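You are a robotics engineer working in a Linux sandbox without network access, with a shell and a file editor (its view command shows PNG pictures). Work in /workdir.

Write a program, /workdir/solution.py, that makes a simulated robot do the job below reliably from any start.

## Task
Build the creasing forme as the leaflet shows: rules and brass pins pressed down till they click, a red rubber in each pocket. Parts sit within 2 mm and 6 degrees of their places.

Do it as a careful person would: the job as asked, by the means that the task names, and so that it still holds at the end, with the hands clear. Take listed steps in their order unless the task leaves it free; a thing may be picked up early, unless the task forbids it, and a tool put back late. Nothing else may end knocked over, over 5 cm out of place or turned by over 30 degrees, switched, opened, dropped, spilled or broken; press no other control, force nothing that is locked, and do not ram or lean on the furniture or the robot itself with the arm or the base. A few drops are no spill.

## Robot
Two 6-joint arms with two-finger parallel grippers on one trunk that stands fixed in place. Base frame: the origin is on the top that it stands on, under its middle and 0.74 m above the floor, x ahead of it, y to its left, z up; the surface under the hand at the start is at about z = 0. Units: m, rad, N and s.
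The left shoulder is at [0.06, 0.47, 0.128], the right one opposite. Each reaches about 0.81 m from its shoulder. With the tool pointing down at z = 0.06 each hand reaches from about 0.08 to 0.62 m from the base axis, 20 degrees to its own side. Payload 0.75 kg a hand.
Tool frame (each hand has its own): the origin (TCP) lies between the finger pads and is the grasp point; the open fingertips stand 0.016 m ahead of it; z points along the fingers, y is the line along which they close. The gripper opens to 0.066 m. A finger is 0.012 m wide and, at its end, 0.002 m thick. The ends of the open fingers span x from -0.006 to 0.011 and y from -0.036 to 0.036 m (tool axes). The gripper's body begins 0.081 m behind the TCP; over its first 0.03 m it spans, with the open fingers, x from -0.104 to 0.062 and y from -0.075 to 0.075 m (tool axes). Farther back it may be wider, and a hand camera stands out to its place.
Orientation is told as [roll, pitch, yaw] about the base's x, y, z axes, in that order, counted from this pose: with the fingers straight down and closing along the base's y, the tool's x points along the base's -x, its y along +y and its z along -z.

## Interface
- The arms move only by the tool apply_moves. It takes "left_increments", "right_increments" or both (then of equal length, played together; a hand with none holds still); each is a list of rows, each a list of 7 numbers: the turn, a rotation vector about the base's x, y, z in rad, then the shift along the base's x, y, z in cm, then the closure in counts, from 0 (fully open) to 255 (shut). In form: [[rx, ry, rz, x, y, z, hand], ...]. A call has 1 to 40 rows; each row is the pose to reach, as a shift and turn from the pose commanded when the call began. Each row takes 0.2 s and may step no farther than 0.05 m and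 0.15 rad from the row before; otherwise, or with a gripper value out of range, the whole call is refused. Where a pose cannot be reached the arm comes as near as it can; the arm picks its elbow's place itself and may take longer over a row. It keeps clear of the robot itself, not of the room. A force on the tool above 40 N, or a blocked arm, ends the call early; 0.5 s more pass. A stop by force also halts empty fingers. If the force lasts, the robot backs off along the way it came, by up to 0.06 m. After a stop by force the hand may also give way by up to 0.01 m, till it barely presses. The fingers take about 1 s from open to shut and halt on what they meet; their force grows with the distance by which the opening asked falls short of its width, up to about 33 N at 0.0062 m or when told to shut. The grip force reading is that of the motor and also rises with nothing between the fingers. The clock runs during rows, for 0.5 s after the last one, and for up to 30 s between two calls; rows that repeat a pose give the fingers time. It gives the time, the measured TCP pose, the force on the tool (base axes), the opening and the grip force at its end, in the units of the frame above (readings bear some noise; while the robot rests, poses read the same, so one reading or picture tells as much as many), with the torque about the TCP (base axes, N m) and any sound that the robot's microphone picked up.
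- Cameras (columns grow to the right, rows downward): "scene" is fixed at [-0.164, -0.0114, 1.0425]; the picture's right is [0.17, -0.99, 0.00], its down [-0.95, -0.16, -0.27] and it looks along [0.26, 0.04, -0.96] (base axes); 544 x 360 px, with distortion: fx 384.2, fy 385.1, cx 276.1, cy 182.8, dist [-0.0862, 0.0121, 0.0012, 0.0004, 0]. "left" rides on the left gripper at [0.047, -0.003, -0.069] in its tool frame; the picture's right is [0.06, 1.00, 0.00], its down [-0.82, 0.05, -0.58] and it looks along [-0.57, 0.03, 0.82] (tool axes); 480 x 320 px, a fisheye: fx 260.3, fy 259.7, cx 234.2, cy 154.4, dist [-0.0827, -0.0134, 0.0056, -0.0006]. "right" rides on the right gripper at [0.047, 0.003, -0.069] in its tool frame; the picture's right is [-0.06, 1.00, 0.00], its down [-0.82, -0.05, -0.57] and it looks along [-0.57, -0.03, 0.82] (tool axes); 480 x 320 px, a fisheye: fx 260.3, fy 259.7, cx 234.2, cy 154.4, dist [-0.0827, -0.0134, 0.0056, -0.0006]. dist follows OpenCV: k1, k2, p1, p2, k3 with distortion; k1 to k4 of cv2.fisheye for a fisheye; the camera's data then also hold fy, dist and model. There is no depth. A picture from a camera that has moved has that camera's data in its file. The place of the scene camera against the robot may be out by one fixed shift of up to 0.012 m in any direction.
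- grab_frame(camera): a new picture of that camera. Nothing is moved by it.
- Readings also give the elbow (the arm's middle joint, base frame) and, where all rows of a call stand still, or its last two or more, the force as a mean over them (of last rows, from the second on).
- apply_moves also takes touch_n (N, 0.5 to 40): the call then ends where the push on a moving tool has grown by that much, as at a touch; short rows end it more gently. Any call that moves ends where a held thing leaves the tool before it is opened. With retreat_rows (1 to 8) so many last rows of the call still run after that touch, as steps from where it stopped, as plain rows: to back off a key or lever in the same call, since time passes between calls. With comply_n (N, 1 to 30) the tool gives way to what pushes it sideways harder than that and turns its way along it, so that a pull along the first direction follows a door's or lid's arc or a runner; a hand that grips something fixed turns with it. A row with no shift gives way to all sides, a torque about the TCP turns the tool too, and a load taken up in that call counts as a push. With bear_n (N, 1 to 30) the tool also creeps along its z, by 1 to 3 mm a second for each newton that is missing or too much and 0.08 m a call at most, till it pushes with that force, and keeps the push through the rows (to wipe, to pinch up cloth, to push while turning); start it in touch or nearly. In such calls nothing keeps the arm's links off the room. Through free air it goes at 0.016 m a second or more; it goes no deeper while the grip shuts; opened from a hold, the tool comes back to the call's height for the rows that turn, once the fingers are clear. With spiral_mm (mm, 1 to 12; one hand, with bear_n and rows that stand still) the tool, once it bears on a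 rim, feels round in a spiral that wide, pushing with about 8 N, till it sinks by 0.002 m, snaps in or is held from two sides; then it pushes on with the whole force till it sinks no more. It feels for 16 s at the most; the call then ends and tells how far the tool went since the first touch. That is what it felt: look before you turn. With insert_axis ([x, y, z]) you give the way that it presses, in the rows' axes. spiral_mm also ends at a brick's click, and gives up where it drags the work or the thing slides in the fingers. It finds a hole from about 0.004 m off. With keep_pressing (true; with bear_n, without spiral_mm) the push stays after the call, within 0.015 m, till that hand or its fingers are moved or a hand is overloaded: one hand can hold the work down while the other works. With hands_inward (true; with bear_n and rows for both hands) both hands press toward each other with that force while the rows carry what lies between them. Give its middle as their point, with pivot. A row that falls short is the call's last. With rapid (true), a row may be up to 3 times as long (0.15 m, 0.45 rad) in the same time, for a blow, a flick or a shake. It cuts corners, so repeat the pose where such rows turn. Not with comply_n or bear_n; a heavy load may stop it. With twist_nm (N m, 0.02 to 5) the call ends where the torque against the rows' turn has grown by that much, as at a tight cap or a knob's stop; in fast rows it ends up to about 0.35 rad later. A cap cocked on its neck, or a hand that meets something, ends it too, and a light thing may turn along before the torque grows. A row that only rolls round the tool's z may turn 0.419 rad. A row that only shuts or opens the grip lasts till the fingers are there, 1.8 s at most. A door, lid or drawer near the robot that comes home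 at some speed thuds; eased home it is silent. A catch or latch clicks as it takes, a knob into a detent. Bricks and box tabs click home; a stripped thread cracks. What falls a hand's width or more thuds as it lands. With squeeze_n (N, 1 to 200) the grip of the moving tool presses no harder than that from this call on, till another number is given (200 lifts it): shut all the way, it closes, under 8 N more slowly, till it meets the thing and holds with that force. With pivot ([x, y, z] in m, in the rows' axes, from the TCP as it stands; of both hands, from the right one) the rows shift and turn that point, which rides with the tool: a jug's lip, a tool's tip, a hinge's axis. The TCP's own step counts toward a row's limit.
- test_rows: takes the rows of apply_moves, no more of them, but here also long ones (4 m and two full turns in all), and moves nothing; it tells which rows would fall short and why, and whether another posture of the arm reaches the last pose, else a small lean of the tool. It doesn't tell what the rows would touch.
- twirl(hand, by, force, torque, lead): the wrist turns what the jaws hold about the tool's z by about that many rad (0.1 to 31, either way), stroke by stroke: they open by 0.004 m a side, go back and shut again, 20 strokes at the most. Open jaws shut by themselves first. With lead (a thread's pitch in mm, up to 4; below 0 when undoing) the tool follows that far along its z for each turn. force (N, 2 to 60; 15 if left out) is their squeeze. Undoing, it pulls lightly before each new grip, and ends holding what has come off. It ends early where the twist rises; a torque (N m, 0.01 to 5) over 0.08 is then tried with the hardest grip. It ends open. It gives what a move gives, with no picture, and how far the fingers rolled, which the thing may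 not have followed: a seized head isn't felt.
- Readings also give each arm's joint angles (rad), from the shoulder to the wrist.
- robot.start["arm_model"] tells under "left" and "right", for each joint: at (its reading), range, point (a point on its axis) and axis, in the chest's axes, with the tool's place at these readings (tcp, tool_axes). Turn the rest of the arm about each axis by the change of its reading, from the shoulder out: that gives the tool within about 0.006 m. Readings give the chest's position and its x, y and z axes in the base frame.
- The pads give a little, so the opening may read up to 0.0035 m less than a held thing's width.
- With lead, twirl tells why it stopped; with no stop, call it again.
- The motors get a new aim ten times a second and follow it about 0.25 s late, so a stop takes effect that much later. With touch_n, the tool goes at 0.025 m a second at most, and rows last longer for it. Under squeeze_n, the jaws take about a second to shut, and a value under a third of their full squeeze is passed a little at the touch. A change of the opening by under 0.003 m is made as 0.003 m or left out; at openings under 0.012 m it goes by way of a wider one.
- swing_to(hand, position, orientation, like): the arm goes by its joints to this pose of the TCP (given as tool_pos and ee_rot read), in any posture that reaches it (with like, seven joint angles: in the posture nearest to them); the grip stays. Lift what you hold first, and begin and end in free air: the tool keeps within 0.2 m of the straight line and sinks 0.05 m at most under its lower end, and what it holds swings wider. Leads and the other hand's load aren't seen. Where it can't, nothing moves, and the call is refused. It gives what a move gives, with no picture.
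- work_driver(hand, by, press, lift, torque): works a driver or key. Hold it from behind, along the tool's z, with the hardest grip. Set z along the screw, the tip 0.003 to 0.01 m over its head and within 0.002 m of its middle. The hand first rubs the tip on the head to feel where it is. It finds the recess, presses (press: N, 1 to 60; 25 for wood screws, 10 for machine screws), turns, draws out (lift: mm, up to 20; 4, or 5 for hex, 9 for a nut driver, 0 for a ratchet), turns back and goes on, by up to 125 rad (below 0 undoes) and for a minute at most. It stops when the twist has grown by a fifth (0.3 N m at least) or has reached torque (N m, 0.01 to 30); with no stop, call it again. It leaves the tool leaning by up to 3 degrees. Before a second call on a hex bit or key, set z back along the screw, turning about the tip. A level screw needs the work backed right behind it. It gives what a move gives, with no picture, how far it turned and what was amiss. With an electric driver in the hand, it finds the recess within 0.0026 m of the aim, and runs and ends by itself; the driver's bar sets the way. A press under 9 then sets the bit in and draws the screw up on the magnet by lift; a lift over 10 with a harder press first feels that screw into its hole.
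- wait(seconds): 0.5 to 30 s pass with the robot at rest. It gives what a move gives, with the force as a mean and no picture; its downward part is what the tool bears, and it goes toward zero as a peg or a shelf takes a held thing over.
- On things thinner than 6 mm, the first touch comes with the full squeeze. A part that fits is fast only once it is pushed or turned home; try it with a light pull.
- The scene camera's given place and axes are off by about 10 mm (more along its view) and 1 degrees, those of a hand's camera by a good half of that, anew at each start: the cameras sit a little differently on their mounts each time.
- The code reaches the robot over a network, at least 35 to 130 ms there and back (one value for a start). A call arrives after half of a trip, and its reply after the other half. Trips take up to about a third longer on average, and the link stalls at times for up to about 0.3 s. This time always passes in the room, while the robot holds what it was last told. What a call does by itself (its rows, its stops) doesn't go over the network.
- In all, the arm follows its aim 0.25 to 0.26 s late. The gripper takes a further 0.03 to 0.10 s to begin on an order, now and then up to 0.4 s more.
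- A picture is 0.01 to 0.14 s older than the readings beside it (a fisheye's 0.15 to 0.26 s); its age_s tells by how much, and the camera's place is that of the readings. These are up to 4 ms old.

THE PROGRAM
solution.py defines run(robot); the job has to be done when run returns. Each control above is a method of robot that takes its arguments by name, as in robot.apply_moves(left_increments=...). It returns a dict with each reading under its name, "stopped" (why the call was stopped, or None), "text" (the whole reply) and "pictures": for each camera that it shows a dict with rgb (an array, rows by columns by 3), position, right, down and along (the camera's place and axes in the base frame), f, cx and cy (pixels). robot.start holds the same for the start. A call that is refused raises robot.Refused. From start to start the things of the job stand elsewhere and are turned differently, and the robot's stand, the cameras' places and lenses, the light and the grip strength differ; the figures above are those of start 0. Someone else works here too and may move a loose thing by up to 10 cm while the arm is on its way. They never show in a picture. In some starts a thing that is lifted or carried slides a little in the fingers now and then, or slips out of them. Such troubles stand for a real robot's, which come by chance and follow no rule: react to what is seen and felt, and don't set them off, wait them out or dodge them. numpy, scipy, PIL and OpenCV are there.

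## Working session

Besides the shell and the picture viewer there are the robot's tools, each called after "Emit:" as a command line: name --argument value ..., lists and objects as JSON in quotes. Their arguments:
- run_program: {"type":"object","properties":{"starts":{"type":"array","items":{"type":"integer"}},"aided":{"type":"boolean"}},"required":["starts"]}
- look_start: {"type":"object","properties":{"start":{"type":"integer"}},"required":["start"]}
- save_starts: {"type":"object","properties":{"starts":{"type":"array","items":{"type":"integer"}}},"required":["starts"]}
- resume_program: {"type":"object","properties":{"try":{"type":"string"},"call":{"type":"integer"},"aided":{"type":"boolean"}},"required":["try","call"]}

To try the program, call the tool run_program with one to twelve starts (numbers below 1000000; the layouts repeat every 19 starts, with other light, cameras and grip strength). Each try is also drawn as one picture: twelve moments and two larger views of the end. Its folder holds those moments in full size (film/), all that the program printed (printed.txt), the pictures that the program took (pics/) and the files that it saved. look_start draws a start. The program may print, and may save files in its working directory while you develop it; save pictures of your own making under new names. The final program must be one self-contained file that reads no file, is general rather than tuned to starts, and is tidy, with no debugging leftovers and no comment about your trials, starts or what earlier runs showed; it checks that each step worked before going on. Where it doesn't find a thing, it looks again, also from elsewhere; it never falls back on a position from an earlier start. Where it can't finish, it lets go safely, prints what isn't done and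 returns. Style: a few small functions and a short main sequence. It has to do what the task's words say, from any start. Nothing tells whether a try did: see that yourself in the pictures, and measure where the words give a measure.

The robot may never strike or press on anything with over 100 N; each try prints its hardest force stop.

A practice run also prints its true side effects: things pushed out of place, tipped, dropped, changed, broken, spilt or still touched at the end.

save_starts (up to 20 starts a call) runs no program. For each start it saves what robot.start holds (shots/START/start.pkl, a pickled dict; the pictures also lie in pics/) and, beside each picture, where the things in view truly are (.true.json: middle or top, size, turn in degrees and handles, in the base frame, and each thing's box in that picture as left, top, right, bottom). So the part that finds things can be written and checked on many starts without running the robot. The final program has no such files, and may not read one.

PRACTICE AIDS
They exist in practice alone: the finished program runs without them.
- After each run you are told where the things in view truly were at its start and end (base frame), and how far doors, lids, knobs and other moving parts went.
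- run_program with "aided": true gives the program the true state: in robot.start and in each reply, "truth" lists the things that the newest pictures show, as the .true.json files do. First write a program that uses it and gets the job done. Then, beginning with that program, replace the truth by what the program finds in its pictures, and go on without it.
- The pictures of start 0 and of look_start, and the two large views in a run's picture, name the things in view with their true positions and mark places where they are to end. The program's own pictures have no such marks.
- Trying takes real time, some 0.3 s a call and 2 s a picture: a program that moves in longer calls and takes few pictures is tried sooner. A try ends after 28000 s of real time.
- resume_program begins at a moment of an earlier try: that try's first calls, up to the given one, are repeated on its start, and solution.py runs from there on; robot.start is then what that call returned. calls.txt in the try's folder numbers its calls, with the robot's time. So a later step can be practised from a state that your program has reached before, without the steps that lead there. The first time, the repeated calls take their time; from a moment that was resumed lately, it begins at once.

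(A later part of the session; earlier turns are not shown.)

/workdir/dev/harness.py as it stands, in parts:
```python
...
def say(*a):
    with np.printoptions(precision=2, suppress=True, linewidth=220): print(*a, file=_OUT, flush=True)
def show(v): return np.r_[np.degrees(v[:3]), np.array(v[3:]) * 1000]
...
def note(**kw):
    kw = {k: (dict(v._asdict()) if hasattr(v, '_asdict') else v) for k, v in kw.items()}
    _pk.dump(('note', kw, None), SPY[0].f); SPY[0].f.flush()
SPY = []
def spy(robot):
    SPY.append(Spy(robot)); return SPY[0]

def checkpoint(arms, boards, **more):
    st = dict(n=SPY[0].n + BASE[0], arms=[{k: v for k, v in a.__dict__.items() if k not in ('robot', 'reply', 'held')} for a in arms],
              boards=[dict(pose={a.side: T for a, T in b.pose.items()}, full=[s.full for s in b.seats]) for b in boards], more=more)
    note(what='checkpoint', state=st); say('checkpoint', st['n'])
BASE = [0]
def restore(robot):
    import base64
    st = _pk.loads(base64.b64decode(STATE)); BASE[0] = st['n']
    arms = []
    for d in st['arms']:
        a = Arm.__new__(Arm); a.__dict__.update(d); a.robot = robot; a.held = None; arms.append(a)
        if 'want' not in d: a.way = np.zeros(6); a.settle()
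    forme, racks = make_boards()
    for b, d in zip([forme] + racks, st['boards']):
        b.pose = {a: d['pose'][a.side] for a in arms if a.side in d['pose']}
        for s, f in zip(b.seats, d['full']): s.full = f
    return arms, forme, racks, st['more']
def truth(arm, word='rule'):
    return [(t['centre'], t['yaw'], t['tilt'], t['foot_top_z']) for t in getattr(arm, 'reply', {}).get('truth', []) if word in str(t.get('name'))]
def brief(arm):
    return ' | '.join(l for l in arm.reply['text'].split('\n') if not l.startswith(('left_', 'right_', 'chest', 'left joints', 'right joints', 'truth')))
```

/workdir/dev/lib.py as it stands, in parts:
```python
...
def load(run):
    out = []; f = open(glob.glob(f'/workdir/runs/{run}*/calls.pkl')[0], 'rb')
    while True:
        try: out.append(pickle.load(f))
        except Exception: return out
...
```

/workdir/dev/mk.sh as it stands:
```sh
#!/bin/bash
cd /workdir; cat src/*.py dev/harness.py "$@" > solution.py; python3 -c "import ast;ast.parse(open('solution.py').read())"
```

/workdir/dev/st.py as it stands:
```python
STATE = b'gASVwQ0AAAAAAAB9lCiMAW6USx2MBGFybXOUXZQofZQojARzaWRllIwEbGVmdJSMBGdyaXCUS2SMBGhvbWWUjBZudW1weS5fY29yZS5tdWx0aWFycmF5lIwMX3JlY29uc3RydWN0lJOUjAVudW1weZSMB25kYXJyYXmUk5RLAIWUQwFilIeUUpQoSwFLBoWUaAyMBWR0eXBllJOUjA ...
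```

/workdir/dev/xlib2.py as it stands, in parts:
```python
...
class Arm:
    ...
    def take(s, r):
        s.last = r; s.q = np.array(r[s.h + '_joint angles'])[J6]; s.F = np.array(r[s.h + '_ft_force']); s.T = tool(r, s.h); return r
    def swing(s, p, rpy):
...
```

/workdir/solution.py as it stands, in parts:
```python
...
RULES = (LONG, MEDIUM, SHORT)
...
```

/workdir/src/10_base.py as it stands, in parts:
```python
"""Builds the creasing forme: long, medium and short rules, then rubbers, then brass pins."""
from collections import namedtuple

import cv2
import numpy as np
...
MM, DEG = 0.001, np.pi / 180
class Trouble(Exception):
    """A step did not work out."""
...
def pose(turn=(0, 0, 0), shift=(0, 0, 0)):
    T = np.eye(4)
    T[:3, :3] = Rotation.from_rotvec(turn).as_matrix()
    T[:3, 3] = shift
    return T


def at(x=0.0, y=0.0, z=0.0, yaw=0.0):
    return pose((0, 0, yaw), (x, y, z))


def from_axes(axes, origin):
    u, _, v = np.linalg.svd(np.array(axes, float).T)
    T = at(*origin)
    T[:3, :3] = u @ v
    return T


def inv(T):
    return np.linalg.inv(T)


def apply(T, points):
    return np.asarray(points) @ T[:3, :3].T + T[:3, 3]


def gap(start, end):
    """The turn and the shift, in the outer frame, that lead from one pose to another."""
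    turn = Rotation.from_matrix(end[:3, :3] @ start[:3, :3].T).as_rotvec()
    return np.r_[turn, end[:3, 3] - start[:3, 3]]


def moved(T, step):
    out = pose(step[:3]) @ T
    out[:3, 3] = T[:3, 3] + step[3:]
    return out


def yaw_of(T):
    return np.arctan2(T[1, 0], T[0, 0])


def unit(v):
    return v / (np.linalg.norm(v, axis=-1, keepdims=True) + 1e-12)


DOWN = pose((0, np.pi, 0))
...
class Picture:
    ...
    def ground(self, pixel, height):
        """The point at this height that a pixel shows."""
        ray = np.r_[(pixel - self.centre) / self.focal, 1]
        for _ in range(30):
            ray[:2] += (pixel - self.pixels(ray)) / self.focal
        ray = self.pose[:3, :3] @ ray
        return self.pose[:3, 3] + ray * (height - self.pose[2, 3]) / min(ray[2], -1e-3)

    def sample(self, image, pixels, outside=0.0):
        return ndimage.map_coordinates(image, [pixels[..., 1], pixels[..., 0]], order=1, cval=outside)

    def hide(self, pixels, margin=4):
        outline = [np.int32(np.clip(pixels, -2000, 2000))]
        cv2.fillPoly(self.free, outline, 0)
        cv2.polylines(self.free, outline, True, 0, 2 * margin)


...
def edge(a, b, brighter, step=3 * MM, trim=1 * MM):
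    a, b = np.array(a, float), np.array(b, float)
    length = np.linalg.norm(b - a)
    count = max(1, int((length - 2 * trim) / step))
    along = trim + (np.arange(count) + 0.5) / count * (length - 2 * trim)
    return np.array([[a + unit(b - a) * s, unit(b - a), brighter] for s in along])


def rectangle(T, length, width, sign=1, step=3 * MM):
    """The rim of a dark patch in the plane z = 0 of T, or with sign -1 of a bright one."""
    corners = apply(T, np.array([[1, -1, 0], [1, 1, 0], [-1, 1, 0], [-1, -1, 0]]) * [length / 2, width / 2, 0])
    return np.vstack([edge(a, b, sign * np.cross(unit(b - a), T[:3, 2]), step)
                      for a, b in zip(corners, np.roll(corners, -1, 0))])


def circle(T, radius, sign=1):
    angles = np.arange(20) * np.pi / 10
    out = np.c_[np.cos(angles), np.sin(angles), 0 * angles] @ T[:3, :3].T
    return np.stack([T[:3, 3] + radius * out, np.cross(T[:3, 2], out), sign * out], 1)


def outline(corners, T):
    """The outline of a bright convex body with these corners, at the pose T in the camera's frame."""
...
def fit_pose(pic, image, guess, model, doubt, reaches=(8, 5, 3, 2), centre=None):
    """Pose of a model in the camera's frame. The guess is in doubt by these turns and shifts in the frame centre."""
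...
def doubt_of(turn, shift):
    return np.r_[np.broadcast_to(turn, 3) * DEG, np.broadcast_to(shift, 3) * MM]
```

View /workdir/v/a.png

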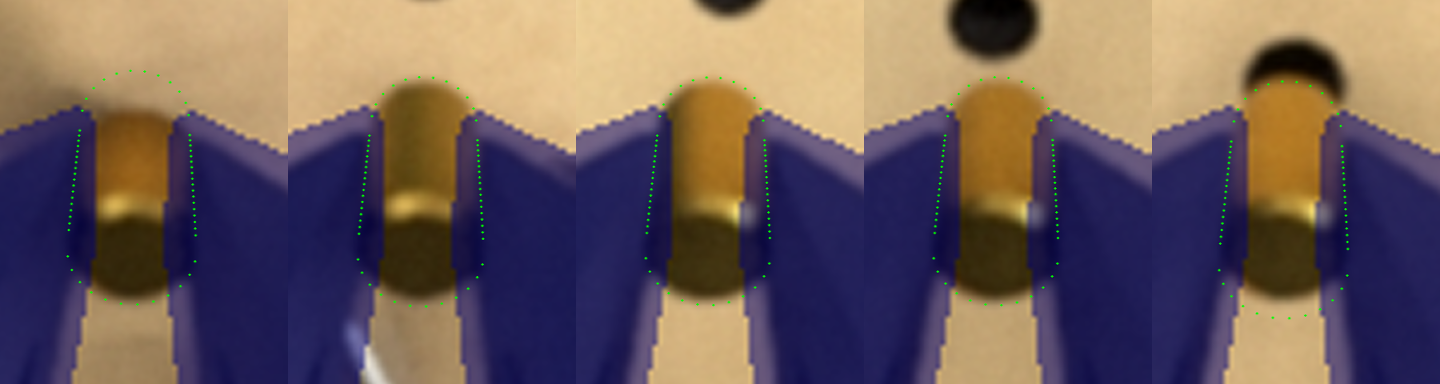

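```bash
cd /workdir && cat > src/20_things.py <<'E'


# ---------------------------------------------------------------- the things, as the leaflet and the racks have them

class Kind:
    """A kind of part. Its own frame has the origin in the middle of its top and x along its length."""

    def __init__(self, name, size, proud, channel):
        self.name, self.size, self.proud, self.channel = name, np.array(size) * MM, proud * MM, channel
        self.corners = np.array([[x, y, z] for x in (-0.5, 0.5) for y in (-0.5, 0.5) for z in (0, -1)]) * self.size


LONG, MEDIUM, SHORT = RULES = [Kind(name + ' rule', (length, 3, 23), 11, 'warmth')
                               for name, length in (('long', 84), ('medium', 54), ('short', 34))]
RUBBER = Kind('rubber', (28, 16, 18), 12, 'redness')
PIN = Kind('brass pin', (10, 10, 23), 11, 'brass')
PIN.corners = np.array([[r * np.cos(a), r * np.sin(a), -z] for a in np.arange(24) * np.pi / 12
                        for r, z in ((4.2, 0), (5, 0.8), (5, 22.2), (4.2, 23))]) * MM
BOARD_TOP, RACK_PROUD = 18 * MM, 14 * MM


class Seat:
    """A slot, pocket or hole: its middle on the board's top, with x along its length."""

    def __init__(self, kind, x, y, yaw=0, proud=None, full=False):
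        self.kind, self.pose, self.full = kind, at(x * MM, y * MM, 0, yaw * DEG), full
        self.top = self.pose @ at(z=kind.proud if proud is None else proud)


class Board:
    """The forme or a rack. Each arm keeps its own idea of where the board's top lies."""

    def __init__(self, name, size, seats):
        self.name, self.size, self.seats, self.pose = name, np.array(size) * MM, seats, {}

    def place_for(self, arm):
        return self.pose.get(arm, next(iter(self.pose.values())))

    def model(self):
        parts = [rectangle(at(), *self.size, sign=-1, step=4 * MM)]
        for seat in self.seats:
            length, width, _ = seat.kind.size
            play = 0.9 * MM if seat.kind is RUBBER else 0.4 * MM
            if seat.full and seat.kind in RULES:
                parts.append(rectangle(seat.top, length, width - 0.4 * MM))
            elif not seat.full:
                parts.append(circle(seat.pose, width / 2) if seat.kind is PIN else rectangle(seat.pose, length + play, width + play))
        return np.vstack(parts)

    def fit(self, pic, guess, doubt, reaches):
        return fit_pose(pic, pic.warmth, guess, self.model(), doubt, reaches)


class LooseRubber(Board):
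    """A rubber that stands on the top: a board with one seat."""

    def __init__(self):
        super().__init__('rubber', (28, 16), [Seat(RUBBER, 0, 0, proud=0, full=True)])

    def fit(self, pic, guess, doubt, reaches):
        return fit_outline(pic, RUBBER, guess, doubt * [0.2, 0.2, 4, 1, 1, 0.3], reaches)


def fit_outline(pic, kind, guess, doubt, reaches):
    for reach in (reaches, reaches[-2:]):
        fit = fit_pose(pic, getattr(pic, kind.channel), guess, outline(kind.corners, guess), doubt, reach, guess)
        guess = fit.pose
    return fit


def make_boards():
    forme = Board('forme', (270, 216),
                  [Seat(LONG, x, 0, 90) for x in (60, 0, -40, -100)]
                  + [Seat(MEDIUM, x, y) for x, y in ((-70, 85), (-70, 47), (30, -85), (30, -47))]
                  + [Seat(SHORT, x, y) for x in (-20, 80) for y in (47, -47)]
                  + [Seat(RUBBER, x, 0, 90) for x in (-70, -20, 30, 80)]
                  + [Seat(PIN, x, y) for x, y in ((119, 18), (100, -88), (-85, -88))])
    rows = (-54, -18, 18, 54)
    long_rack = Board('rack of long rules', (149, 149), [Seat(LONG, x, 22, 90, RACK_PROUD, True) for x in rows]
                      + [Seat(PIN, x, -54, 0, RACK_PROUD, True) for x in (-45, 0, 45)])
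    short_rack = Board('rack of short rules', (149, 149),
                       [Seat(kind, x, y, 0, RACK_PROUD, True) for kind, x in ((MEDIUM, -32), (SHORT, 42)) for y in rows])
    return forme, [long_rack, short_rack]


# Outer, end and inner edge of a finger (tool frame, y from its pad), each with the way off the finger.
FINGER = np.array([[[6.3, 2.2, 15], [11.45, 14.45, -12], [0, 1000, 0]],
                   [[5, -0.2, 16], [-4, -0.1, 16.35], [0, -1000, 0]],
                   [[-5.6, 0.3, 12], [-22.9, 5.15, -35], [0, -1000, 0]]]) * MM
FINGERTIP = 16 * MM
HAND = np.array([[x, y, z] for x in (-104, -20, 62) for y in (-75, 0, 75) for z in (-81, -111)]) * MM


def finger_model(opening):
    return np.vstack([edge((a + [0, opening / 2, 0]) * mirror, (b + [0, opening / 2, 0]) * mirror, off * mirror, 1 * MM, 0)
                      for mirror in np.array([[1, 1, 1], [1, -1, 1]]) for a, b, off in FINGER])


def finger_outline(opening, side):
    corners = np.array([[16, 90, -26], [16, 25, -25], [6.3, 0, 17], [-5, 0, 17], [-40, 9, -70], [-40, 90, -70]]) * MM
    corners = (corners + [0, opening / 2, 0]) * [1, side, 1]
    return np.vstack([np.linspace(a, b, 8) for a, b in zip(corners, np.roll(corners, -1, 0))])
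E
cat > src/30_arm.py <<'E'


# ---------------------------------------------------------------- an arm

JOINTS = [0, 1, 3, 4, 5, 6]
STIFFNESS = np.array([43, 200, 200, 10, 37, 10])
FULL_OPENING = 66 * MM
STRETCHED = 0.55


class Arm:
    """Moves one arm and sees with its camera. Poses are true ones: the readings, corrected by what the camera saw."""

    def __init__(self, robot, side):
        model, chest = robot.start['arm_model'][side], np.array(robot.start['chest position'])
        self.robot, self.side, self.other, self.parked = robot, side, None, False
        self.grip, self.load, self.held, self.heard = 0, None, None, ''
        self.home, self.range = np.array(model['at'])[JOINTS], np.array(model['range'])[JOINTS]
        self.axes, self.points = unit(np.array(model['axis'])[JOINTS]), np.array(model['point'])[JOINTS] + chest
        self.home_tool = from_axes(model['tool_axes'], model['tcp'] + chest)
        self.shoulder = self.points[1]
        self.offsets, self.way = np.zeros(6), np.zeros(6)
        self.read(robot.start)
        self.settle()
        self.camera = inv(self.forward(self.joints)) @ Picture(robot.start['pictures'][side]).pose

    def read(self, reply):
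        self.reply = reply
        self.joints = np.array(reply[self.side + '_joint angles'])[JOINTS]
        self.opening = reply[self.side + '_opening']
        self.heard += str(reply.get('heard', ''))

    def forward(self, joints, jacobian=False):
        T, axes, points = np.eye(4), [], []
        turns = Rotation.from_rotvec(self.axes * (joints - self.home)[:, None]).as_matrix()
        for axis, point, turn in zip(self.axes, self.points, turns):
            axes.append(T[:3, :3] @ axis)
            points.append(apply(T, point))
            T[:3, 3] += T[:3, :3] @ (point - turn @ point)
            T[:3, :3] = T[:3, :3] @ turn
        T = T @ self.home_tool
        return (T, np.hstack([axes, np.cross(axes, T[:3, 3] - points)]).T) if jacobian else T

    @property
    def tool(self):
        return self.forward(self.joints + self.offsets)

    def heading(self, point):
        """The yaw at which the hand's camera looks away from the shoulder."""
        return np.arctan2(*(point[:2] - self.shoulder[:2])[::-1])

    def solve(self, target, seed=None):
        """The joint readings that truly put the tool at the target, elbow up; None if there are none."""
        if seed is None:
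            bearing = self.heading(target[:3, 3])
            roll = (yaw_of(target @ DOWN) - bearing + np.pi) % (2 * np.pi) - np.pi
            waist = self.home[0] + self.axes[0, 2] * (bearing - self.heading(self.points[4]))
            seed = np.array([waist, 0.3, 1.6, 0, 1.2, np.sign(self.axes[5, 2]) * roll])
        joints = seed + self.offsets
        for _ in range(20):
            T, J = self.forward(joints, True)
            error = gap(T, target)
            if abs(error).max() < 1e-5:
                joints = joints - self.offsets
                return joints if (abs(joints - self.range.mean(1)) < np.diff(self.range)[:, 0] / 2 - 0.04).all() else None
            step = np.linalg.solve(J.T @ J + 1e-6 * np.eye(6), J.T @ error)
            joints = joints + step / max(1, abs(step).max() / 0.4)
        return None

    def reaches(self, target):
        joints = self.solve(target)
        return joints is not None and joints[2] > STRETCHED

    def command(self, joints, wrench=np.zeros(6)):
        """The aim that brings the soft joints to these angles against sag and friction, and exerts a wrench there."""
        T, J = self.forward(joints + self.offsets, True)
        reach = np.linalg.norm((T[:3, 3] - self.shoulder)[:2])
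        sag = np.array([0, 3 - 60 * reach, -7, 0, 0, 0]) / 1000
        play = np.array([2, 3 + 35 * reach, 5, 2.5, 2.2, 4]) / 1000
        return joints + sag + self.way * play + J.T @ wrench / STIFFNESS

    def settle(self):
        """In free air: takes the place that the arm has reached as the one it was sent to."""
        self.want, self.aim = self.joints, self.command(self.joints)

    def play(self, path, wrenches=None, rest=2, **options):
        """Leads the joints through a list of angles and lets them come to rest."""
        aims = [self.aim]
        for joints, wrench in zip(path, wrenches or np.zeros((len(path), 6))):
            before = self.way[1]
            self.way = np.where(abs(joints - self.want) > 3e-4, np.sign(joints - self.want), self.way)
            if self.way[1] != before:
                aims.append(self.command(self.want, wrench))
            self.want = joints
            aims.append(self.command(joints, wrench))
        poses = [self.forward(self.aim)]
        for a, b in zip(aims, aims[1:]):
            step = gap(self.forward(a), self.forward(b))
            count = 1 + int(max(np.linalg.norm(step[:3]) / 0.145, np.linalg.norm(step[3:]) / 0.048))
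            poses += [self.forward(q) for q in np.linspace(a, b, count + 1)[1:]]
        poses, self.aim = poses + poses[-1:] * rest, aims[-1]
        for first in range(0, len(poses) - 1, 40):
            rows = [[*(gap(poses[first], T) * [1, 1, 1, 100, 100, 100]).tolist(), self.grip] for T in poses[first + 1:first + 41]]
            self.read(self.robot.apply_moves(**{self.side + '_increments': rows}, **options))
            if brief(self): say('    *', self.reply['clock'], brief(self))
            if self.reply['stopped'] or 'out of reach' in self.reply['text']:
                self.way = np.zeros(6)
                self.settle()
                raise Trouble(self.reply['stopped'] or 'the arm fell short')

    def follow(self, targets, wrenches=None, **options):
        path = [self.want]
        for target in targets:
            path.append(self.solve(target, path[-1]))
            if path[-1] is None:
                raise Trouble('a pose is out of reach')
        self.play(path[1:], wrenches, **options)

    def go(self, target, step=35 * MM, **options):
        """Goes on a straight line to a pose in free air."""
        start = self.forward(self.want + self.offsets)
        way = gap(start, target)
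        count = 1 + int(max(np.linalg.norm(way[:3]) / 0.13, np.linalg.norm(way[3:]) / step))
        self.follow([moved(start, way * (k + 1) / count) for k in range(count)], **options)
        self.settle()

    def travel(self, target, parking=False):
        """Goes to a pose above the work, whichever way round the wrist has to turn, once the other arm is away."""
        goal, self.parked = self.solve(target), parking
        if goal is None:
            raise Trouble('a pose is out of reach')
        if not parking:
            self.other.park()
        start = self.forward(self.want + self.offsets)[:3, 3]
        count = 1 + int(max(np.linalg.norm(target[:3, 3] - start) / (42 * MM), np.linalg.norm(gap(self.tool, target)[:3]) / 0.13,
                            abs(goal - self.want)[5] / 0.2))
        path = []
        for joints, point in zip(np.linspace(self.want, goal, count + 1)[1:], np.linspace(start, target[:3, 3], count + 1)[1:]):
            T = self.forward(joints + self.offsets)
            T[:3, 3] = point
            straight = self.solve(T, joints)
            path.append(joints if straight is None else straight)
        self.play(path)
        self.settle()

    def park(self):
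        if not self.parked:
            point = self.shoulder + [0.25, 0, 0.11]
            self.travel(at(*point) @ DOWN, parking=True)

    def open_to(self, width):
        """Sets the opening for the moves to come."""
        self.grip = int(round(255 * (1 - width / FULL_OPENING)))

    def look(self, masked=True):
        pic = Picture(self.robot.grab_frame(camera=self.side)['pictures'][self.side])
        rows, columns = np.indices(pic.free.shape)
        pic.free[np.hypot(columns - pic.centre[0], rows - pic.centre[1]) > 0.88 * pic.focal[0]] = 0
        for side in (1, -1) * masked:
            pic.hide(pic.pixels(apply(inv(self.camera), finger_outline(self.opening, side))), 3)
        pic.pose = self.tool @ self.camera
        return pic
E
cat > src/40_find.py <<'E'


# ---------------------------------------------------------------- finding things

CELL = 3 * MM
GRID = np.stack(np.meshgrid(np.arange(-0.15, 0.75, CELL), np.arange(-0.6, 0.6, CELL), 0), -1)[:, :, 0]
WIDE, NEAR = (16, 12, 8, 5, 3, 2), (8, 5, 3, 2)


def colours(pic):
    r, g, b = np.moveaxis(cv2.GaussianBlur(pic.rgb, (0, 0), 0.7).astype(np.float32) + 4, -1, 0)
    wood = (r > 1.06 * g) & (r < 1.6 * g) & (r > 1.25 * b) & (r > 70) & (b > 0.3 * r)
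    green = (g > 1.06 * r) & (g > 1.04 * b)
    red = (r > 1.7 * g) & (r > 1.7 * b) & (r > 50)
    return [(mask & (pic.free > 0)).astype(np.float32) for mask in (wood, green, red)]


def spot_boards(pic, size, avoid=()):
    """Rough poses, best first, of wooden rectangles of this size on the green top."""
    pixels = pic.pixels(apply(inv(pic.pose) @ at(z=BOARD_TOP), GRID))
    wood, green = (pic.sample(mask, pixels) for mask in colours(pic)[:2])
    half = int(np.hypot(*size) / 2 / CELL) + 8
    u, v = np.meshgrid(*[np.arange(-half, half + 1) * CELL] * 2)
    yaws, scores = np.arange(0, 90 if size[0] == size[1] else 180, 3) * DEG, []
    for a in yaws:
        out = np.maximum(abs(u * np.cos(a) + v * np.sin(a)) - size[0] / 2, abs(v * np.cos(a) - u * np.sin(a)) - size[1] / 2)
        body, rim, ring = (m / m.sum() for m in (out < 0, (out < 0) & (out > -15 * MM), (out > 3 * MM) & (out < 20 * MM)))
        scores.append(cv2.filter2D(wood, -1, (body + rim) / 2 - ring, borderType=cv2.BORDER_CONSTANT)
                      - cv2.filter2D(green, -1, (body + rim) / 2, borderType=cv2.BORDER_CONSTANT))
    scores, found = np.array(scores), []
    for board in avoid:
        inside = abs(apply(inv(board.place_for(None)), GRID)[..., :2]) < board.size / 2 + 40 * MM
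        scores[:, inside.all(-1)] = -1
    while len(found) < 3 and scores.max() > 0.25:
        a, i, j = np.unravel_index(scores.argmax(), scores.shape)
        found.append(at(*GRID[i, j, :2], BOARD_TOP, yaws[a]))
        scores[:, np.linalg.norm(GRID - GRID[i, j], axis=-1) < 0.12] = -1
    return found


def spot_rubbers(pic, forme):
    """Rough poses of red things of a rubber's size that stand on the green top."""
    _, green, red = colours(pic)
    count, labels, stats, centres = cv2.connectedComponentsWithStats(np.uint8(red))
    found = []
    for k in range(1, count):
        point = pic.ground(centres[k], RUBBER.size[2] / 2)
        area = stats[k, cv2.CC_STAT_AREA] * (np.linalg.norm(point - pic.pose[:3, 3]) / pic.focal[0]) ** 2
        ring = circle(at(*point[:2]), 35 * MM)[:, 0]
        if 200 < area / MM ** 2 < 1300 and pic.sample(green, pic.pixels(apply(inv(pic.pose), ring))).mean() > 0.3:
            found.append(at(*point[:2], RUBBER.size[2]))
    return found


def most_hits(fits):
    return max(fits, key=lambda fit: fit.hits.sum())


def nearby(T, step):
    return [at(x * step, y * step) @ T for x, y in ((0, 0), (1, 1), (1, -1), (-1, 1), (-1, -1))]


def viewpoint(arm, point, distance, turn=0.0):
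    """A reachable tool pose from which the camera sees the point, above the fingers in its picture."""
    for lean in np.arange(-15, 41, 5) * DEG:
        T = at(*point, arm.heading(point)) @ pose((0, -lean, 0)) @ at(yaw=turn) @ DOWN
        T = T @ at(47 * MM - 0.35 * distance, 0, 69 * MM - 0.94 * distance)
        if arm.reaches(T) and np.linalg.norm((T[:3, 3] - arm.shoulder)[:2]) > 0.17:
            return T
    raise Trouble('no view of a thing is within reach')


def nearest_arm(arms, T):
    return min(arms, key=lambda arm: np.linalg.norm(arm.shoulder - T[:3, 3]))


def look_around(arms):
    """Pictures of the top: the scene camera's, then the hands' from several places."""
    for arm in arms:
        arm.park()
    yield Picture(arms[0].robot.grab_frame(camera='scene')['pictures']['scene'])
    for spots in (((75, 0.28), (35, 0.3)), ((60, 0.5), (25, 0.52), (-5, 0.45), (0, 0.22))):
        for arm in arms:
            arm.open_to(FULL_OPENING)
            for bearing, reach in spots:
                turned = at(*arm.shoulder[:2], 0, -np.sign(arm.shoulder[1]) * bearing * DEG)
                arm.travel(viewpoint(arm, apply(turned, [reach, 0, 0]), 0.32))
                yield arm.look()


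def search(arms, name, spot, confirm):
    """Looks around until a closer look confirms something spotted."""
    for pic in look_around(arms):
        for rough in spot(pic):
            try:
                return confirm(nearest_arm(arms, rough), rough)
            except Trouble as trouble:
                say('   not', name, trouble)
    raise Trouble(f'the {name} was not found')


def survey(arm, boards, rough):
    """Looks at a place from above; gives which of the boards lies there, having found its pose."""
    arm.open_to(40 * MM)
    arm.travel(viewpoint(arm, rough[:3, 3], 0.27))
    pic, size = arm.look(), boards[0].size
    spots = [T for T in spot_boards(pic, size) if np.linalg.norm(gap(T, rough)[3:]) < 0.15]
    turns = np.arange(0, 360, 90 if size[0] == size[1] else 180) * DEG
    guesses = [inv(pic.pose) @ T @ at(yaw=turn) for spot in spots[:1] + [rough] for T in nearby(spot, 9 * MM) for turn in turns]
    fits = {board: most_hits(board.fit(pic, guess, doubt_of(4, 30), WIDE) for guess in guesses) for board in boards}
    board = max(fits, key=lambda board: fits[board].hits.sum())
    say('survey', [(b.name, f.hits.sum(), round(f.share, 2)) for b, f in fits.items()], show(gap(at(), pic.pose @ fits[board].pose)))
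    if fits[board].share < 0.55:
        raise Trouble(f'the {board.name} is not where it seemed to be')
    board.pose[arm] = pic.pose @ fits[board].pose
    return board


def survey_rubber(arm, forme, rough):
    arm.open_to(40 * MM)
    arm.travel(viewpoint(arm, rough[:3, 3], 0.21))
    pic, rubber = arm.look(), LooseRubber()
    for spot in sorted(spot_rubbers(pic, forme), key=lambda T: np.linalg.norm(gap(T, rough)[3:])):
        fit = most_hits(rubber.fit(pic, inv(pic.pose) @ spot @ at(yaw=yaw), doubt_of(3, 6), NEAR) for yaw in np.arange(0, 180, 20) * DEG)
        say('rubber', fit.hits.sum(), round(fit.share, 2), show(gap(at(), pic.pose @ fit.pose)))
        if fit.share > 0.55:
            rubber.pose[arm] = pic.pose @ fit.pose
            return rubber
    raise Trouble('no rubber is where one seemed to be')


def sight(arm, board, pic=None, wide=False):
    """Brings the arm's idea of a board's pose up to date from one picture."""
    pic, guess = pic or arm.look(), board.place_for(arm)
    if arm.load:
        pic.hide(cv2.convexHull(np.float32(pic.pixels(apply(inv(arm.camera) @ arm.held, arm.load.corners)))), 2)
    fit = board.fit(pic, inv(pic.pose) @ guess, doubt_of(1, 3), NEAR)
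    if wide and fit.share < 0.8:
        other = most_hits(board.fit(pic, inv(pic.pose) @ T, doubt_of(2, 15), WIDE) for T in nearby(guess, 8 * MM))
        fit = other if other.hits.sum() > 1.15 * fit.hits.sum() else fit
    note(what='sight', pic=pic.pose, fit=fit, board=board.name, camera=arm.camera, full=[s.full for s in board.seats], held=arm.held, load=arm.load and arm.load.name)
    say('      sight', board.name, fit.hits.sum(), '%.2f' % fit.share, show(gap(arm.tool, guess @ inv(fit.pose) @ inv(arm.camera))))
    if fit.share < 0.45:
        raise Trouble(f'the {board.name} was not seen')
    board.pose[arm] = pic.pose @ fit.pose


def calibrate(arm, forme, rough):
    """Finds the camera's place on the gripper from the fingers, and the joints' offsets from views of the forme."""
    survey(arm, [forme], rough)
    views = [(arm.joints, inv(arm.tool @ arm.camera) @ forme.pose[arm])]
    for turn, distance, shift in ((0, 0.17, 0.03), (-50, 0.2, 0.06), (50, 0.2, 0.06), (0, 0.2, 0.12)):
        middle = forme.pose[arm][:3, 3]
        arm.go(viewpoint(arm, middle + shift * unit(arm.shoulder - middle) * [1, 1, 0], distance, turn * DEG))
        if len(views) == 1:
            pic, model = arm.look(masked=False), finger_model(arm.opening)
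            fit = most_hits(fit_pose(pic, pic.light, T, model, doubt_of(0.6, 8), WIDE) for T in nearby(inv(arm.camera), 4 * MM))
            say('fingers', fit.hits.sum(), fit.share, show(gap(arm.camera, inv(fit.pose))))
            if fit.share < 0.4:
                raise Trouble('the fingers were not seen')
            arm.camera = inv(fit.pose)
            forme.pose[arm] = arm.forward(views[0][0]) @ arm.camera @ views[0][1]
        sight(arm, forme, wide=True)
        views.append((arm.joints, inv(arm.tool @ arm.camera) @ forme.pose[arm]))

    def misses(v):
        level = at(v[6], v[7], BOARD_TOP, v[8])
        errors = [gap(arm.forward(q + v[:6]), level @ inv(T) @ inv(arm.camera)) for q, T in views]
        return np.r_[(errors / doubt_of(0.2, 1)).ravel(), v[:6] / (3 * DEG), (v[6:8] - rough[:2, 3]) / 0.02]

    start = forme.pose[arm]
    best = least_squares(misses, np.r_[np.zeros(6), start[:2, 3], yaw_of(start)], loss='soft_l1').x
    say('offsets', np.degrees(best[:6]), best[6:8] * 1000, np.degrees(best[8]), abs(misses(best)[:-8].reshape(-1, 6)).max(0))
    arm.offsets, forme.pose[arm] = best[:6], at(best[6], best[7], BOARD_TOP, best[8])
E
cat > src/50_work.py <<'E'


# ---------------------------------------------------------------- choosing arm and grip

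HOVER = 45 * MM
Move = namedtuple('Move', 'cost arm grip source seat turn target target_turn')


def tips_at(depth, lean, yaw=0.0):
    """The tool's pose in a part's frame, its lowest fingertip corner that far below the part's top."""
    return at(z=5.5 * MM * abs(np.sin(lean)) - depth, yaw=yaw) @ pose((0, -lean, 0)) @ DOWN @ at(z=-FINGERTIP)


def strain(arm, forme, T):
    """How awkward it is to work at a tool pose: near the end of the reach, or near the arm's base, the pole or the leaflet."""
    joints = arm.solve(at(z=HOVER) @ T)
    if joints is None or joints[2] < STRETCHED or arm.solve(T, joints) is None:
        return np.inf
    hand = apply(T, HAND)
    beyond = apply(inv(forme.place_for(arm)), hand)
    crowding = [0.1 - np.linalg.norm((hand - arm.shoulder)[:, :2], axis=1).min(), 0.05 - np.linalg.norm(hand[:, :2], axis=1).min(),
                (beyond[:, 1] - 0.5 * beyond[:, 2] - 0.13 - np.maximum(abs(beyond[:, 0]) - 0.2, 0)).max()]
    return 8 * max(0, 1.05 - joints[2]) + (joints[5] / 2.4) ** 6 + 2 * joints[3] ** 2 + np.maximum(crowding, 0).sum() / (10 * MM)


def best_turn(arm, forme, board, seat, grip):
    """The cost and the turn of the easiest way round to hold a part in its seat."""
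    top = board.place_for(arm) @ seat.top
    turns = arm.heading(top[:3, 3]) - yaw_of(top) + np.array([0, -40, 40, -80, 80]) * DEG if seat.kind is PIN else (0, np.pi)
    return min((strain(arm, forme, top @ at(yaw=turn) @ grip) + 0.01 * k, turn) for k, turn in enumerate(turns))


def best_move(arms, forme, source, seats, target):
    """The easiest way for one arm to bring a part from one of these seats to a seat of the forme."""
    best = Move(np.inf, *[None] * 7)
    for lean in (0, 10, 20, 28, 35):
        for arm, across in product(arms, (0, 90) if target.kind is RUBBER else (0,)):
            grip, extra = tips_at(9 * MM, lean * DEG, across * DEG), lean / 10 + across / 60
            cost, target_turn = best_turn(arm, forme, forme, target, grip) if extra < best.cost else (np.inf, 0)
            for seat in seats if cost + extra < best.cost else ():
                more, turn = best_turn(arm, forme, source, seat, grip)
                if cost + extra + more < best.cost:
                    best = Move(cost + extra + more, arm, grip, source, seat, turn, target, target_turn)
    return best


def plan(arms, forme, source, kind):
    """The moves for the hardest empty seat: one, or two by way of another seat that both arms reach."""
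    seats = [seat for seat in source.seats if seat.kind is kind and seat.full]
    direct = sorted((best_move(arms, forme, source, seats, target), k, target) for k, target in enumerate(forme.seats)
                    if target.kind is kind and not target.full and False)
    direct = {target: best_move(arms, forme, source, seats, target) for target in forme.seats if target.kind is kind and not target.full}
    target = max(direct, key=lambda target: direct[target].cost)
    routes = [[direct[target]]]
    if direct[target].cost > 6:
        routes += [[first, best_move([first.arm.other], forme, forme, [stop], target)] for stop, first in direct.items()
                   if stop is not target and first.arm]
    route = min(routes, key=lambda route: sum(move.cost + 1 for move in route))
    if any(move.arm is None for move in route):
        raise Trouble(f'a {kind.name} cannot be brought to its place')
    return route


# ---------------------------------------------------------------- handling a part

def width_in(grip, kind):
    return abs(grip[:3, 1]) @ kind.size


def approach(arm, board, where, heights):
    """Steps down to a tool pose given in the board's frame, correcting by sight; gives what it is off by."""
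    for height in heights:
        arm.go(board.pose[arm] @ at(z=height * MM) @ where())
        sight(arm, board)
    return gap(at(z=heights[-1] * MM) @ where(), inv(board.pose[arm]) @ arm.tool)


def pick(arm, board, seat, turn, grip):
    top, kind = seat.top @ at(yaw=turn), seat.kind
    width = width_in(grip, kind)
    arm.open_to(width + 14 * MM)
    arm.travel(board.place_for(arm) @ at(z=HOVER) @ top @ grip)
    sight(arm, board, wide=True)
    miss = approach(arm, board, lambda: top @ grip, (20, 7, 0))
    if np.linalg.norm(miss[3:]) > 1.5 * MM:
        miss = approach(arm, board, lambda: top @ grip, (0,))
    off = gap(inv(grip), inv(arm.tool) @ board.pose[arm] @ top)
    arm.open_to(0)
    arm.play([], squeeze_n=12 if kind is RUBBER else 200)
    say('  pick', kind.name, show(miss), 'opening', arm.opening)
    if not width - 5 * MM < arm.opening < width + 1.5 * MM or arm.opening < 0.6 * MM:
        raise Trouble(f'the {kind.name} was not gripped')
    arm.load, arm.held, seat.full = kind, moved(inv(grip), off * [0, 1, 0, 1, 0, 1]), False
    start = arm.tool
    arm.go(at(z=16 * MM) @ start, step=5 * MM, rest=0)
    arm.go(at(z=HOVER + 10 * MM) @ start, rest=0)


def check_hold(arm, pic):
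    """Finds from a picture how far the part has slid in the fingers."""
    kind, guess = arm.load, inv(arm.camera) @ arm.held
    if kind in RULES:
        ends = np.vstack([edge([s * kind.size[0] / 2, -0.8 * MM, 0], [s * kind.size[0] / 2, 0.8 * MM, 0], [s, 0, 0], 0.2 * MM, 0) for s in (1, -1)])
        fit = fit_pose(pic, pic.warmth, guess, ends, doubt_of(0.01, (1, 0.01, 3)), (10, 4, 2), guess)
    else:
        fit = fit_outline(pic, kind, guess, doubt_of(0.01, (0.05, 0.05, 3)), (10, 4, 2))
    note(what='hold', fit=fit, camera=arm.camera, held=arm.held, load=kind.name)
    say('  hold', fit.hits.sum(), show(gap(at(), inv(guess) @ fit.pose))[3:], truth_near(arm))
    arm.held = arm.camera @ fit.pose


def wrench_at(T, point, force):
    return np.r_[np.cross(point - T[:3, 3], force), force]


# Corner first: shift along, across and up (mm), share of the tilt, and push along, across and up (N).
CORNER_FIRST = np.array([[-3, -1.3, 2, 1, 0, 0, 0], [-3, -1.3, 0, 1, 0, 0, 0], [-3, -1.3, -1.5, 1, 0, 0, -0.3],
                         [-3, -0.5, -1.7, 1, 0, 0.2, -0.4], [-3, 0.2, -2, 1, 0, 0.6, -0.4], [-3, 0.8, -2.2, 1, 0, 1.2, -0.4],
                         [-1.5, 0.5, -2.5, 1, 0.4, 0.6, -0.4], [0, 0.3, -2.7, 1, 0.9, 0.3, -0.4], [1, 0.1, -3, 1, 1.5, 0.1, -0.5],
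                         [1, 0, -3.5, 0.7, 1.5, 0, -1], [1, 0, -4.5, 0.35, 1, 0, -1], [0, 0, -6, 0, 0.5, 0, -2], [0, 0, -8, 0, 0, 0, -2]])
ROUND = np.array([[0, 0, 2, 0, 0, 0, 0], [0, 0, 0, 0, 0, 0, 0], [0, 0, -2, 0, 0, 0, -0.3]]
                 + [[np.cos(a), np.sin(a), -2.5, 0, 0.4 * np.cos(a), 0.4 * np.sin(a), -0.5] for a in np.arange(7)]
                 + [[0, 0, -5, 0, 0, 0, -1], [0, 0, -8, 0, 0, 0, -2]])


def enter(arm, forme, mouth, attempt):
    """Leads the held part into its seat; tells whether it went in."""
    kind = arm.load
    steps = ROUND if kind is PIN else CORNER_FIRST
    outward = np.sign((apply(forme.pose[arm], mouth[:3, 3]) - arm.shoulder) @ (forme.pose[arm] @ mouth)[:3, :2])
    signs = np.r_[outward * [1, (-1) ** attempt], 1]
    corner = kind.size / 2 * signs * [1, 1, 0] * (kind is not PIN)
    tilt = np.array([-signs[1] * 3, signs[0] * (3 if kind is LONG else 4), 0]) * DEG

    def where(step):
        return mouth @ pose(tilt * step[3], corner + step[:3] * signs * MM) @ at(*-corner) @ at(z=kind.size[2]) @ inv(arm.held)

    miss = approach(arm, forme, lambda: where(steps[0]), (10, 3, 0))
    for _ in range(2):
        if np.linalg.norm(miss[3:5]) > 0.8 * MM:
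            miss = approach(arm, forme, lambda: where(steps[0]), (0,))
    frame, targets = forme.pose[arm] @ mouth, [forme.pose[arm] @ where(step) for step in steps[1:]]
    arm.follow(targets, [wrench_at(T, apply(frame, corner), frame[:3, :3] @ (step[4:] * signs)) for T, step in zip(targets, steps[1:])])
    sight(arm, forme)
    foot = inv(forme.pose[arm] @ mouth) @ arm.tool @ arm.held @ at(z=-kind.size[2])
    say('  enter', attempt, 'miss', show(miss), 'foot', show(gap(at(), foot)), truth_near(arm))
    return foot[2, 3] < (kind.proud - kind.size[2]) / 2


def press(arm, T, point, forces):
    """Pushes straight down at a point, harder and harder till a click is heard; tells whether one was."""
    arm.heard = ''
    for force in forces:
        arm.follow([at(z=0.5 * MM) @ T, T, T], [wrench_at(T, point, [0, 0, -force * share]) for share in (0.5, 0.8, 1)])
        say('  press', force, arm.heard, arm.reply[arm.side + '_ft_force'], truth_near(arm))
        if 'snap' in arm.heard:
            break
    arm.follow([T], rest=0)
    return 'snap' in arm.heard and 'pop' not in arm.heard


def let_go(arm, width):
    arm.open_to(width + 8 * MM)
    arm.load = arm.held = None
    arm.play([])
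    start = arm.tool
    arm.settle()
    arm.go(at(z=14 * MM) @ start, step=7 * MM, rest=0)
    arm.go(at(z=HOVER) @ start)


def place(arm, forme, seat, turn, grip, home):
    """Puts the held part in a seat and, if it is to stay, presses it home; tells whether it clicked."""
    kind, mouth = seat.kind, seat.pose @ at(yaw=turn)
    arm.travel(forme.pose[arm] @ mouth @ at(y=9 * MM, z=kind.size[2] + 35 * MM) @ grip)
    sight(arm, forme, wide=True)
    for attempt in range(4):
        arm.go(forme.pose[arm] @ mouth @ at(y=9 * MM, z=kind.size[2] + 22 * MM) @ inv(arm.held))
        pic = arm.look()
        check_hold(arm, pic)
        sight(arm, forme, pic)
        if enter(arm, forme, mouth, attempt):
            break
        arm.go(at(z=15 * MM) @ arm.tool, step=8 * MM, rest=0)
    else:
        raise Trouble(f'the {kind.name} does not go in')
    seat.full = True
    top = forme.pose[arm] @ mouth @ at(z=kind.proud - 1 * MM)
    clicked = press(arm, top @ inv(arm.held), top[:3, 3], (13, 20) if home and kind is not RUBBER else (3,))
    let_go(arm, width_in(grip, kind))
    say('  placed', truth_near(arm, top[:3, 3]))
    return clicked


def press_home(arm, forme, seat):
    """Presses a part down with the shut fingertips, across it if it is a rule; tells whether it clicked."""
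    top = forme.pose[arm] @ seat.top
    turns = np.arange(0, 360, 30)
    options = [(lean / 10 + 2 * np.cos(turn * DEG) ** 2 * (seat.kind in RULES), seat.top @ tips_at(0, lean * DEG, turn * DEG) @ at(x=5 * MM * (lean > 0) * -1))
               for lean in (0, 12, 24, 35) for turn in turns]
    where = min(options, key=lambda option: option[0] + strain(arm, forme, forme.pose[arm] @ option[1]))[1]
    arm.open_to(3 * MM)
    arm.travel(forme.pose[arm] @ at(z=35 * MM) @ where)
    sight(arm, forme, wide=True)
    say('  home', show(approach(arm, forme, lambda: where, (12, 5))))
    top = forme.pose[arm] @ seat.top
    arm.follow([forme.pose[arm] @ at(z=height * MM) @ where for height in (2, 0)], rest=0)
    clicked = press(arm, forme.pose[arm] @ at(z=-1 * MM) @ where, top[:3, 3], (18, 24, 29))
    arm.go(forme.pose[arm] @ at(z=HOVER) @ where)
    return clicked
E
python3 - <<'E'
s=open('/workdir/src/50_work.py').read()
a=s.index("    direct = sorted("); b=s.index("    direct = {target")
s=s[:a]+s[b:]
open('/workdir/src/50_work.py','w').write(s)
s=open('/workdir/src/10_base.py').read()
s=s.replace("from collections import namedtuple\n","from collections import namedtuple\nfrom itertools import product\n")
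open('/workdir/src/10_base.py','w').write(s)
s=open('/workdir/dev/harness.py').read()
a=s.index("def checkpoint")
s=s[:a]+'''def checkpoint(arms, boards, **more):
    st = dict(n=SPY[0].n + BASE[0], arms=[{k: v for k, v in a.__dict__.items() if k not in ('robot', 'reply', 'other', 'load')} | dict(load=a.load and a.load.name) for a in arms],
              boards=[dict(pose={a.side: T for a, T in b.pose.items()}, full=[s.full for s in b.seats]) for b in boards], more=more)
    note(what='checkpoint', state=st); say('checkpoint', st['n'])
BASE = [0]
def restore(robot):
    import base64
    st = _pk.loads(base64.b64decode(STATE)); BASE[0] = st['n']
    arms = []
    for d in st['arms']:
        a = Arm.__new__(Arm); a.__dict__.update(d); a.robot = robot; a.reply = {}; arms.append(a)
        a.load = {k.name: k for k in RULES + [PIN, RUBBER]}.get(d['load'])
    arms[0].other, arms[1].other = arms[1], arms[0]
    forme, racks = make_boards()
    for b, d in zip([forme] + racks, st['boards']):
        b.pose = {a: d['pose'][a.side] for a in arms if a.side in d['pose']}
        for s, f in zip(b.seats, d['full']): s.full = f
    return arms, forme, racks, st['more']
def truth_near(arm, p=None):
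    T = [t for t in arm.reply.get('truth', []) if 'holder' not in t['name']]
    if not T: return ''
    p = arm.tool[:3, 3] - [0, 0, .02] if p is None else p
    t = min(T, key=lambda t: np.linalg.norm(t['centre'] - p))
    if np.linalg.norm(t['centre'] - p) > .03: return '-'
    return '%s %s y%d t%d %s dz%.1f' % (t['name'][:6], t['centre'], t['yaw'], t['tilt'], t['foot_top_z'], 1000 * (arm.tool[2, 3] - t['centre'][2]))
def brief(arm):
    return ' | '.join(l for l in arm.reply['text'].split('\\n') if not l.startswith(('left_', 'right_', 'chest', 'left joints', 'right joints', 'truth', 'clock', 'stops so far')))
'''
open('/workdir/dev/harness.py','w').write(s)
E
cat > dev/main1.py <<'E'
def setup(robot):
    arms = [Arm(robot, s) for s in ('left', 'right')]
    arms[0].other, arms[1].other = arms[1], arms[0]
    forme, racks = make_boards()
    def both(arm, rough):
        calibrate(arm, forme, rough); calibrate(arm.other, forme, rough)
    search(arms, 'forme', lambda pic: spot_boards(pic, forme.size), both)
    return arms, forme, racks
def run(robot):
    robot = spy(robot)
    arms, forme, racks = restore(robot)[:3] if 'STATE' in globals() else setup(robot)
    for kind in RULES + [RUBBER, PIN]:
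        while any(s.kind is kind and not s.full for s in forme.seats):
            checkpoint(arms, [forme] + racks)
            if kind is RUBBER:
                source = search(arms, 'rubber', lambda pic: spot_rubbers(pic, forme), lambda arm, rough: survey_rubber(arm, forme, rough))
            else:
                source = next(r for r in racks if any(s.kind is kind for s in r.seats))
                while not source.pose:
                    search(arms, 'rack', lambda pic: spot_boards(pic, source.size, [b for b in [forme] + racks if b.pose]), lambda arm, rough: survey(arm, racks, rough))
            t = _tm.time(); route = plan(arms, forme, source, kind)
            say(kind.name, [(m.arm.side, round(m.cost, 1), round(np.degrees(np.arccos(-m.grip[2, 2]))), m.target.pose[:2, 3] * 1000) for m in route], round(_tm.time() - t, 1), 's', arms[0].reply.get('clock'))
            for m in route:
                pick(m.arm, m.source, m.seat, m.turn, m.grip)
                clicked = place(m.arm, forme, m.target, m.target_turn, m.grip, m is route[-1])
            if kind is not RUBBER and not clicked:
                say('  clicked', press_home(m.arm, forme, m.target))
    for a in arms: a.park()
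E
dev/mk.sh dev/main1.py
```

```text
(no output)
```

Emit:
run_program --starts '[0]' --aided true

```text
start 0: the program crashed; ended at 99 s after 74 calls; force stops 1, the hardest at 40 N; side effects: forme long is still touched; picture: runs/014_start0/film.png
truly, at the start (base frame, m): ejection rubber middle [0.04, -0.094, 0.009], turned -118.0 degrees; ejection rubber middle [0.039, -0.155, 0.009], turned -115.0 degrees; ejection rubber middle [-0.01, -0.278, 0.009], turned -51.0 degrees; ejection rubber middle [-0.005, -0.334, 0.009], turned -84.0 degrees; long creasing rule middle [0.297, 0.363, 0.022], turned -99.0 degrees; long creasing rule middle [0.292, 0.327, 0.022], turned -99.0 degrees; long creasing rule middle [0.286, 0.291, 0.022], turned -99.0 degrees; long creasing rule middle [0.281, 0.256, 0.022], turned -99.0 degrees; medium creasing rule middle [0.209, -0.238, 0.022], turned -108.0 degrees; medium creasing rule middle [0.243, -0.25, 0.022], turned -108.0 degrees; medium creasing rule middle [0.277, -0.261, 0.022], turned -108.0 degrees; medium creasing rule middle [0.312, -0.272, 0.022], turned -108.0 degrees; short creasing rule middle [0.186, -0.309, 0.022], turned -108.0 degrees; short creasing rule middle [0.22, -0.32, 0.022], turned -108.0 degrees; short creasing rule middle [0.254, -0.331, 0.022], turned -108.0 degrees; short creasing rule middle [0.289, -0.342, 0.022], turned -108.0 degrees
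truly, at the end (base frame, m): ejection rubber middle [0.04, -0.094, 0.009], turned -118.0 degrees; ejection rubber middle [0.039, -0.155, 0.009], turned -115.0 degrees; ejection rubber middle [-0.01, -0.278, 0.009], turned -51.0 degrees; ejection rubber middle [-0.005, -0.334, 0.009], turned -84.0 degrees; long creasing rule middle [0.297, 0.363, 0.022], turned -99.0 degrees; long creasing rule middle [0.175, -0.05, 0.017], turned -90.0 degrees; long creasing rule middle [0.286, 0.291, 0.022], turned -99.0 degrees; long creasing rule middle [0.281, 0.256, 0.022], turned -99.0 degrees; medium creasing rule middle [0.209, -0.238, 0.022], turned -108.0 degrees; medium creasing rule middle [0.243, -0.25, 0.022], turned -108.0 degrees; medium creasing rule middle [0.277, -0.261, 0.022], turned -108.0 degrees; medium creasing rule middle [0.312, -0.272, 0.022], turned -108.0 degrees; short creasing rule middle [0.186, -0.309, 0.022], turned -108.0 degrees; short creasing rule middle [0.22, -0.32, 0.022], turned -108.0 degrees; short creasing rule middle [0.254, -0.331, 0.022], turned -108.0 degrees; short creasing rule middle [0.289, -0.342, 0.022], turned -108.0 degrees
Traceback (most recent call last):
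  File "solution.py", line 917, in run
    say('  clicked', press_home(m.arm, forme, m.target))
                     ~~~~~~~~~~^^^^^^^^^^^^^^^^^^^^^^^^
  File "solution.py", line 839, in press_home
    clicked = press(arm, forme.pose[arm] @ at(z=-1 * MM) @ where, top[:3, 3], (18, 24, 29))
  File "solution.py", line 785, in press
    arm.follow([at(z=0.5 * MM) @ T, T, T], [wrench_at(T, point, [0, 0, -force * share]) for share in (0.5, 0.8, 1)])
    ~~~~~~~~~~^^^^^^^^^^^^^^^^^^^^^^^^^^^^^^^^^^^^^^^^^^^^^^^^^^^^^^^^^^^^^^^^^^^^^^^^^^^^^^^^^^^^^^^^^^^^^^^^^^^^^^
  File "solution.py", line 414, in follow
    self.play(path[1:], wrenches, **options)
    ~~~~~~~~~^^^^^^^^^^^^^^^^^^^^^^^^^^^^^^^
  File "solution.py", line 406, in play
    raise Trouble(self.reply['stopped'] or 'the arm fell short')
<run_path>.Trouble: stopped in row 7 (left hand): the force on the tool passed its limit at 40 N (the readings are from after the stop); the commanded pose is now the measured one
```

```bash
cd /workdir; cat runs/014_start0/out.txt | grep -v sight | cut -c1-250; tail -5 runs/014_start0/printed.txt
```

```text
survey [('forme', np.int64(438), np.float64(0.99))] [ -2.86   4.69 -86.76 159.37  14.41  13.53]
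fingers 163 0.9157303370786517 [-0.66 -0.09  0.11  3.71  1.39 -3.88]
offsets [ 1.72  0.08 -0.35 -3.85 -1.7  -2.55] [178.62   8.2 ] -90.48018067407709 [1.46 1.24 0.51 1.64 0.66 0.29]
survey [('forme', np.int64(383), np.float64(1.0))] [ -3.28   1.56 -90.11 168.9    5.01  22.29]
fingers 176 0.9887640449438202 [ 0.79  0.12 -0.14  2.66 -0.61  3.85]
offsets [ 1.95  0.48 -0.94 -2.14 -1.13  0.26] [171.7   14.14] -88.9519363794704 [1.16 0.87 0.27 1.93 1.19 0.42]
checkpoint 26
survey [('rack of long rules', np.int64(206), np.float64(0.78)), ('rack of short rules', np.int64(215), np.float64(0.94))] [  -0.17    0.24 -107.01  255.02 -280.25   20.54]
survey [('rack of long rules', np.int64(197), np.float64(0.65)), ('rack of short rules', np.int64(158), np.float64(0.61))] [ -0.33  -0.52 -99.14 274.53 309.89  20.73]
long rule [('left', np.float64(0.3), 0, array([60.,  0.]))] 0.1 s 54.9
  pick long rule [ 0.07  0.2  -0.14 -0.02 -0.31  0.24] opening 0.0016
  hold 16 [ 0.19 -0.    2.31] long c [0.174, -0.042, 0.053] y-89 t0 [0.042, 0.065] dz19.6
    * 79.8 heard: snap
  enter 0 miss [-0.34 -0.09  0.05 -0.24 -0.12 -0.09] foot [  0.3    0.31   0.2   -0.24  -0.04 -10.97] long c [0.175, -0.05, 0.017] y-90 t1 [0.005, 0.029] dz18.7
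  press 13  [3.4, -13.7, 26.0] long c [0.175, -0.05, 0.017] y-90 t0 [0.005, 0.029] dz18.5
  press 20  [2.8, -10.9, 31.2] long c [0.175, -0.05, 0.017] y-90 t0 [0.005, 0.028] dz17.0
  placed long c [0.175, -0.05, 0.017] y-90 t0 [0.005, 0.028] dz63.2
  home [ 0.11  0.33 -0.03 -0.32 -1.33 -1.11]
  press 18  [5.1, -19.7, 32.6] long c [0.175, -0.05, 0.017] y-90 t0 [0.005, 0.028] dz28.5
    * 98.5 stopped in row 7 (left hand): the force on the tool passed its limit at 40 N (the readings are from after the stop); the commanded pose is now the measured one
    self.play(path[1:], wrenches, **options)
    ~~~~~~~~~^^^^^^^^^^^^^^^^^^^^^^^^^^^^^^^
  File "solution.py", line 406, in play
    raise Trouble(self.reply['stopped'] or 'the arm fell short')
<run_path>.Trouble: stopped in row 7 (left hand): the force on the tool passed its limit at 40 N (the readings are from after the stop); the commanded pose is now the measured one
```

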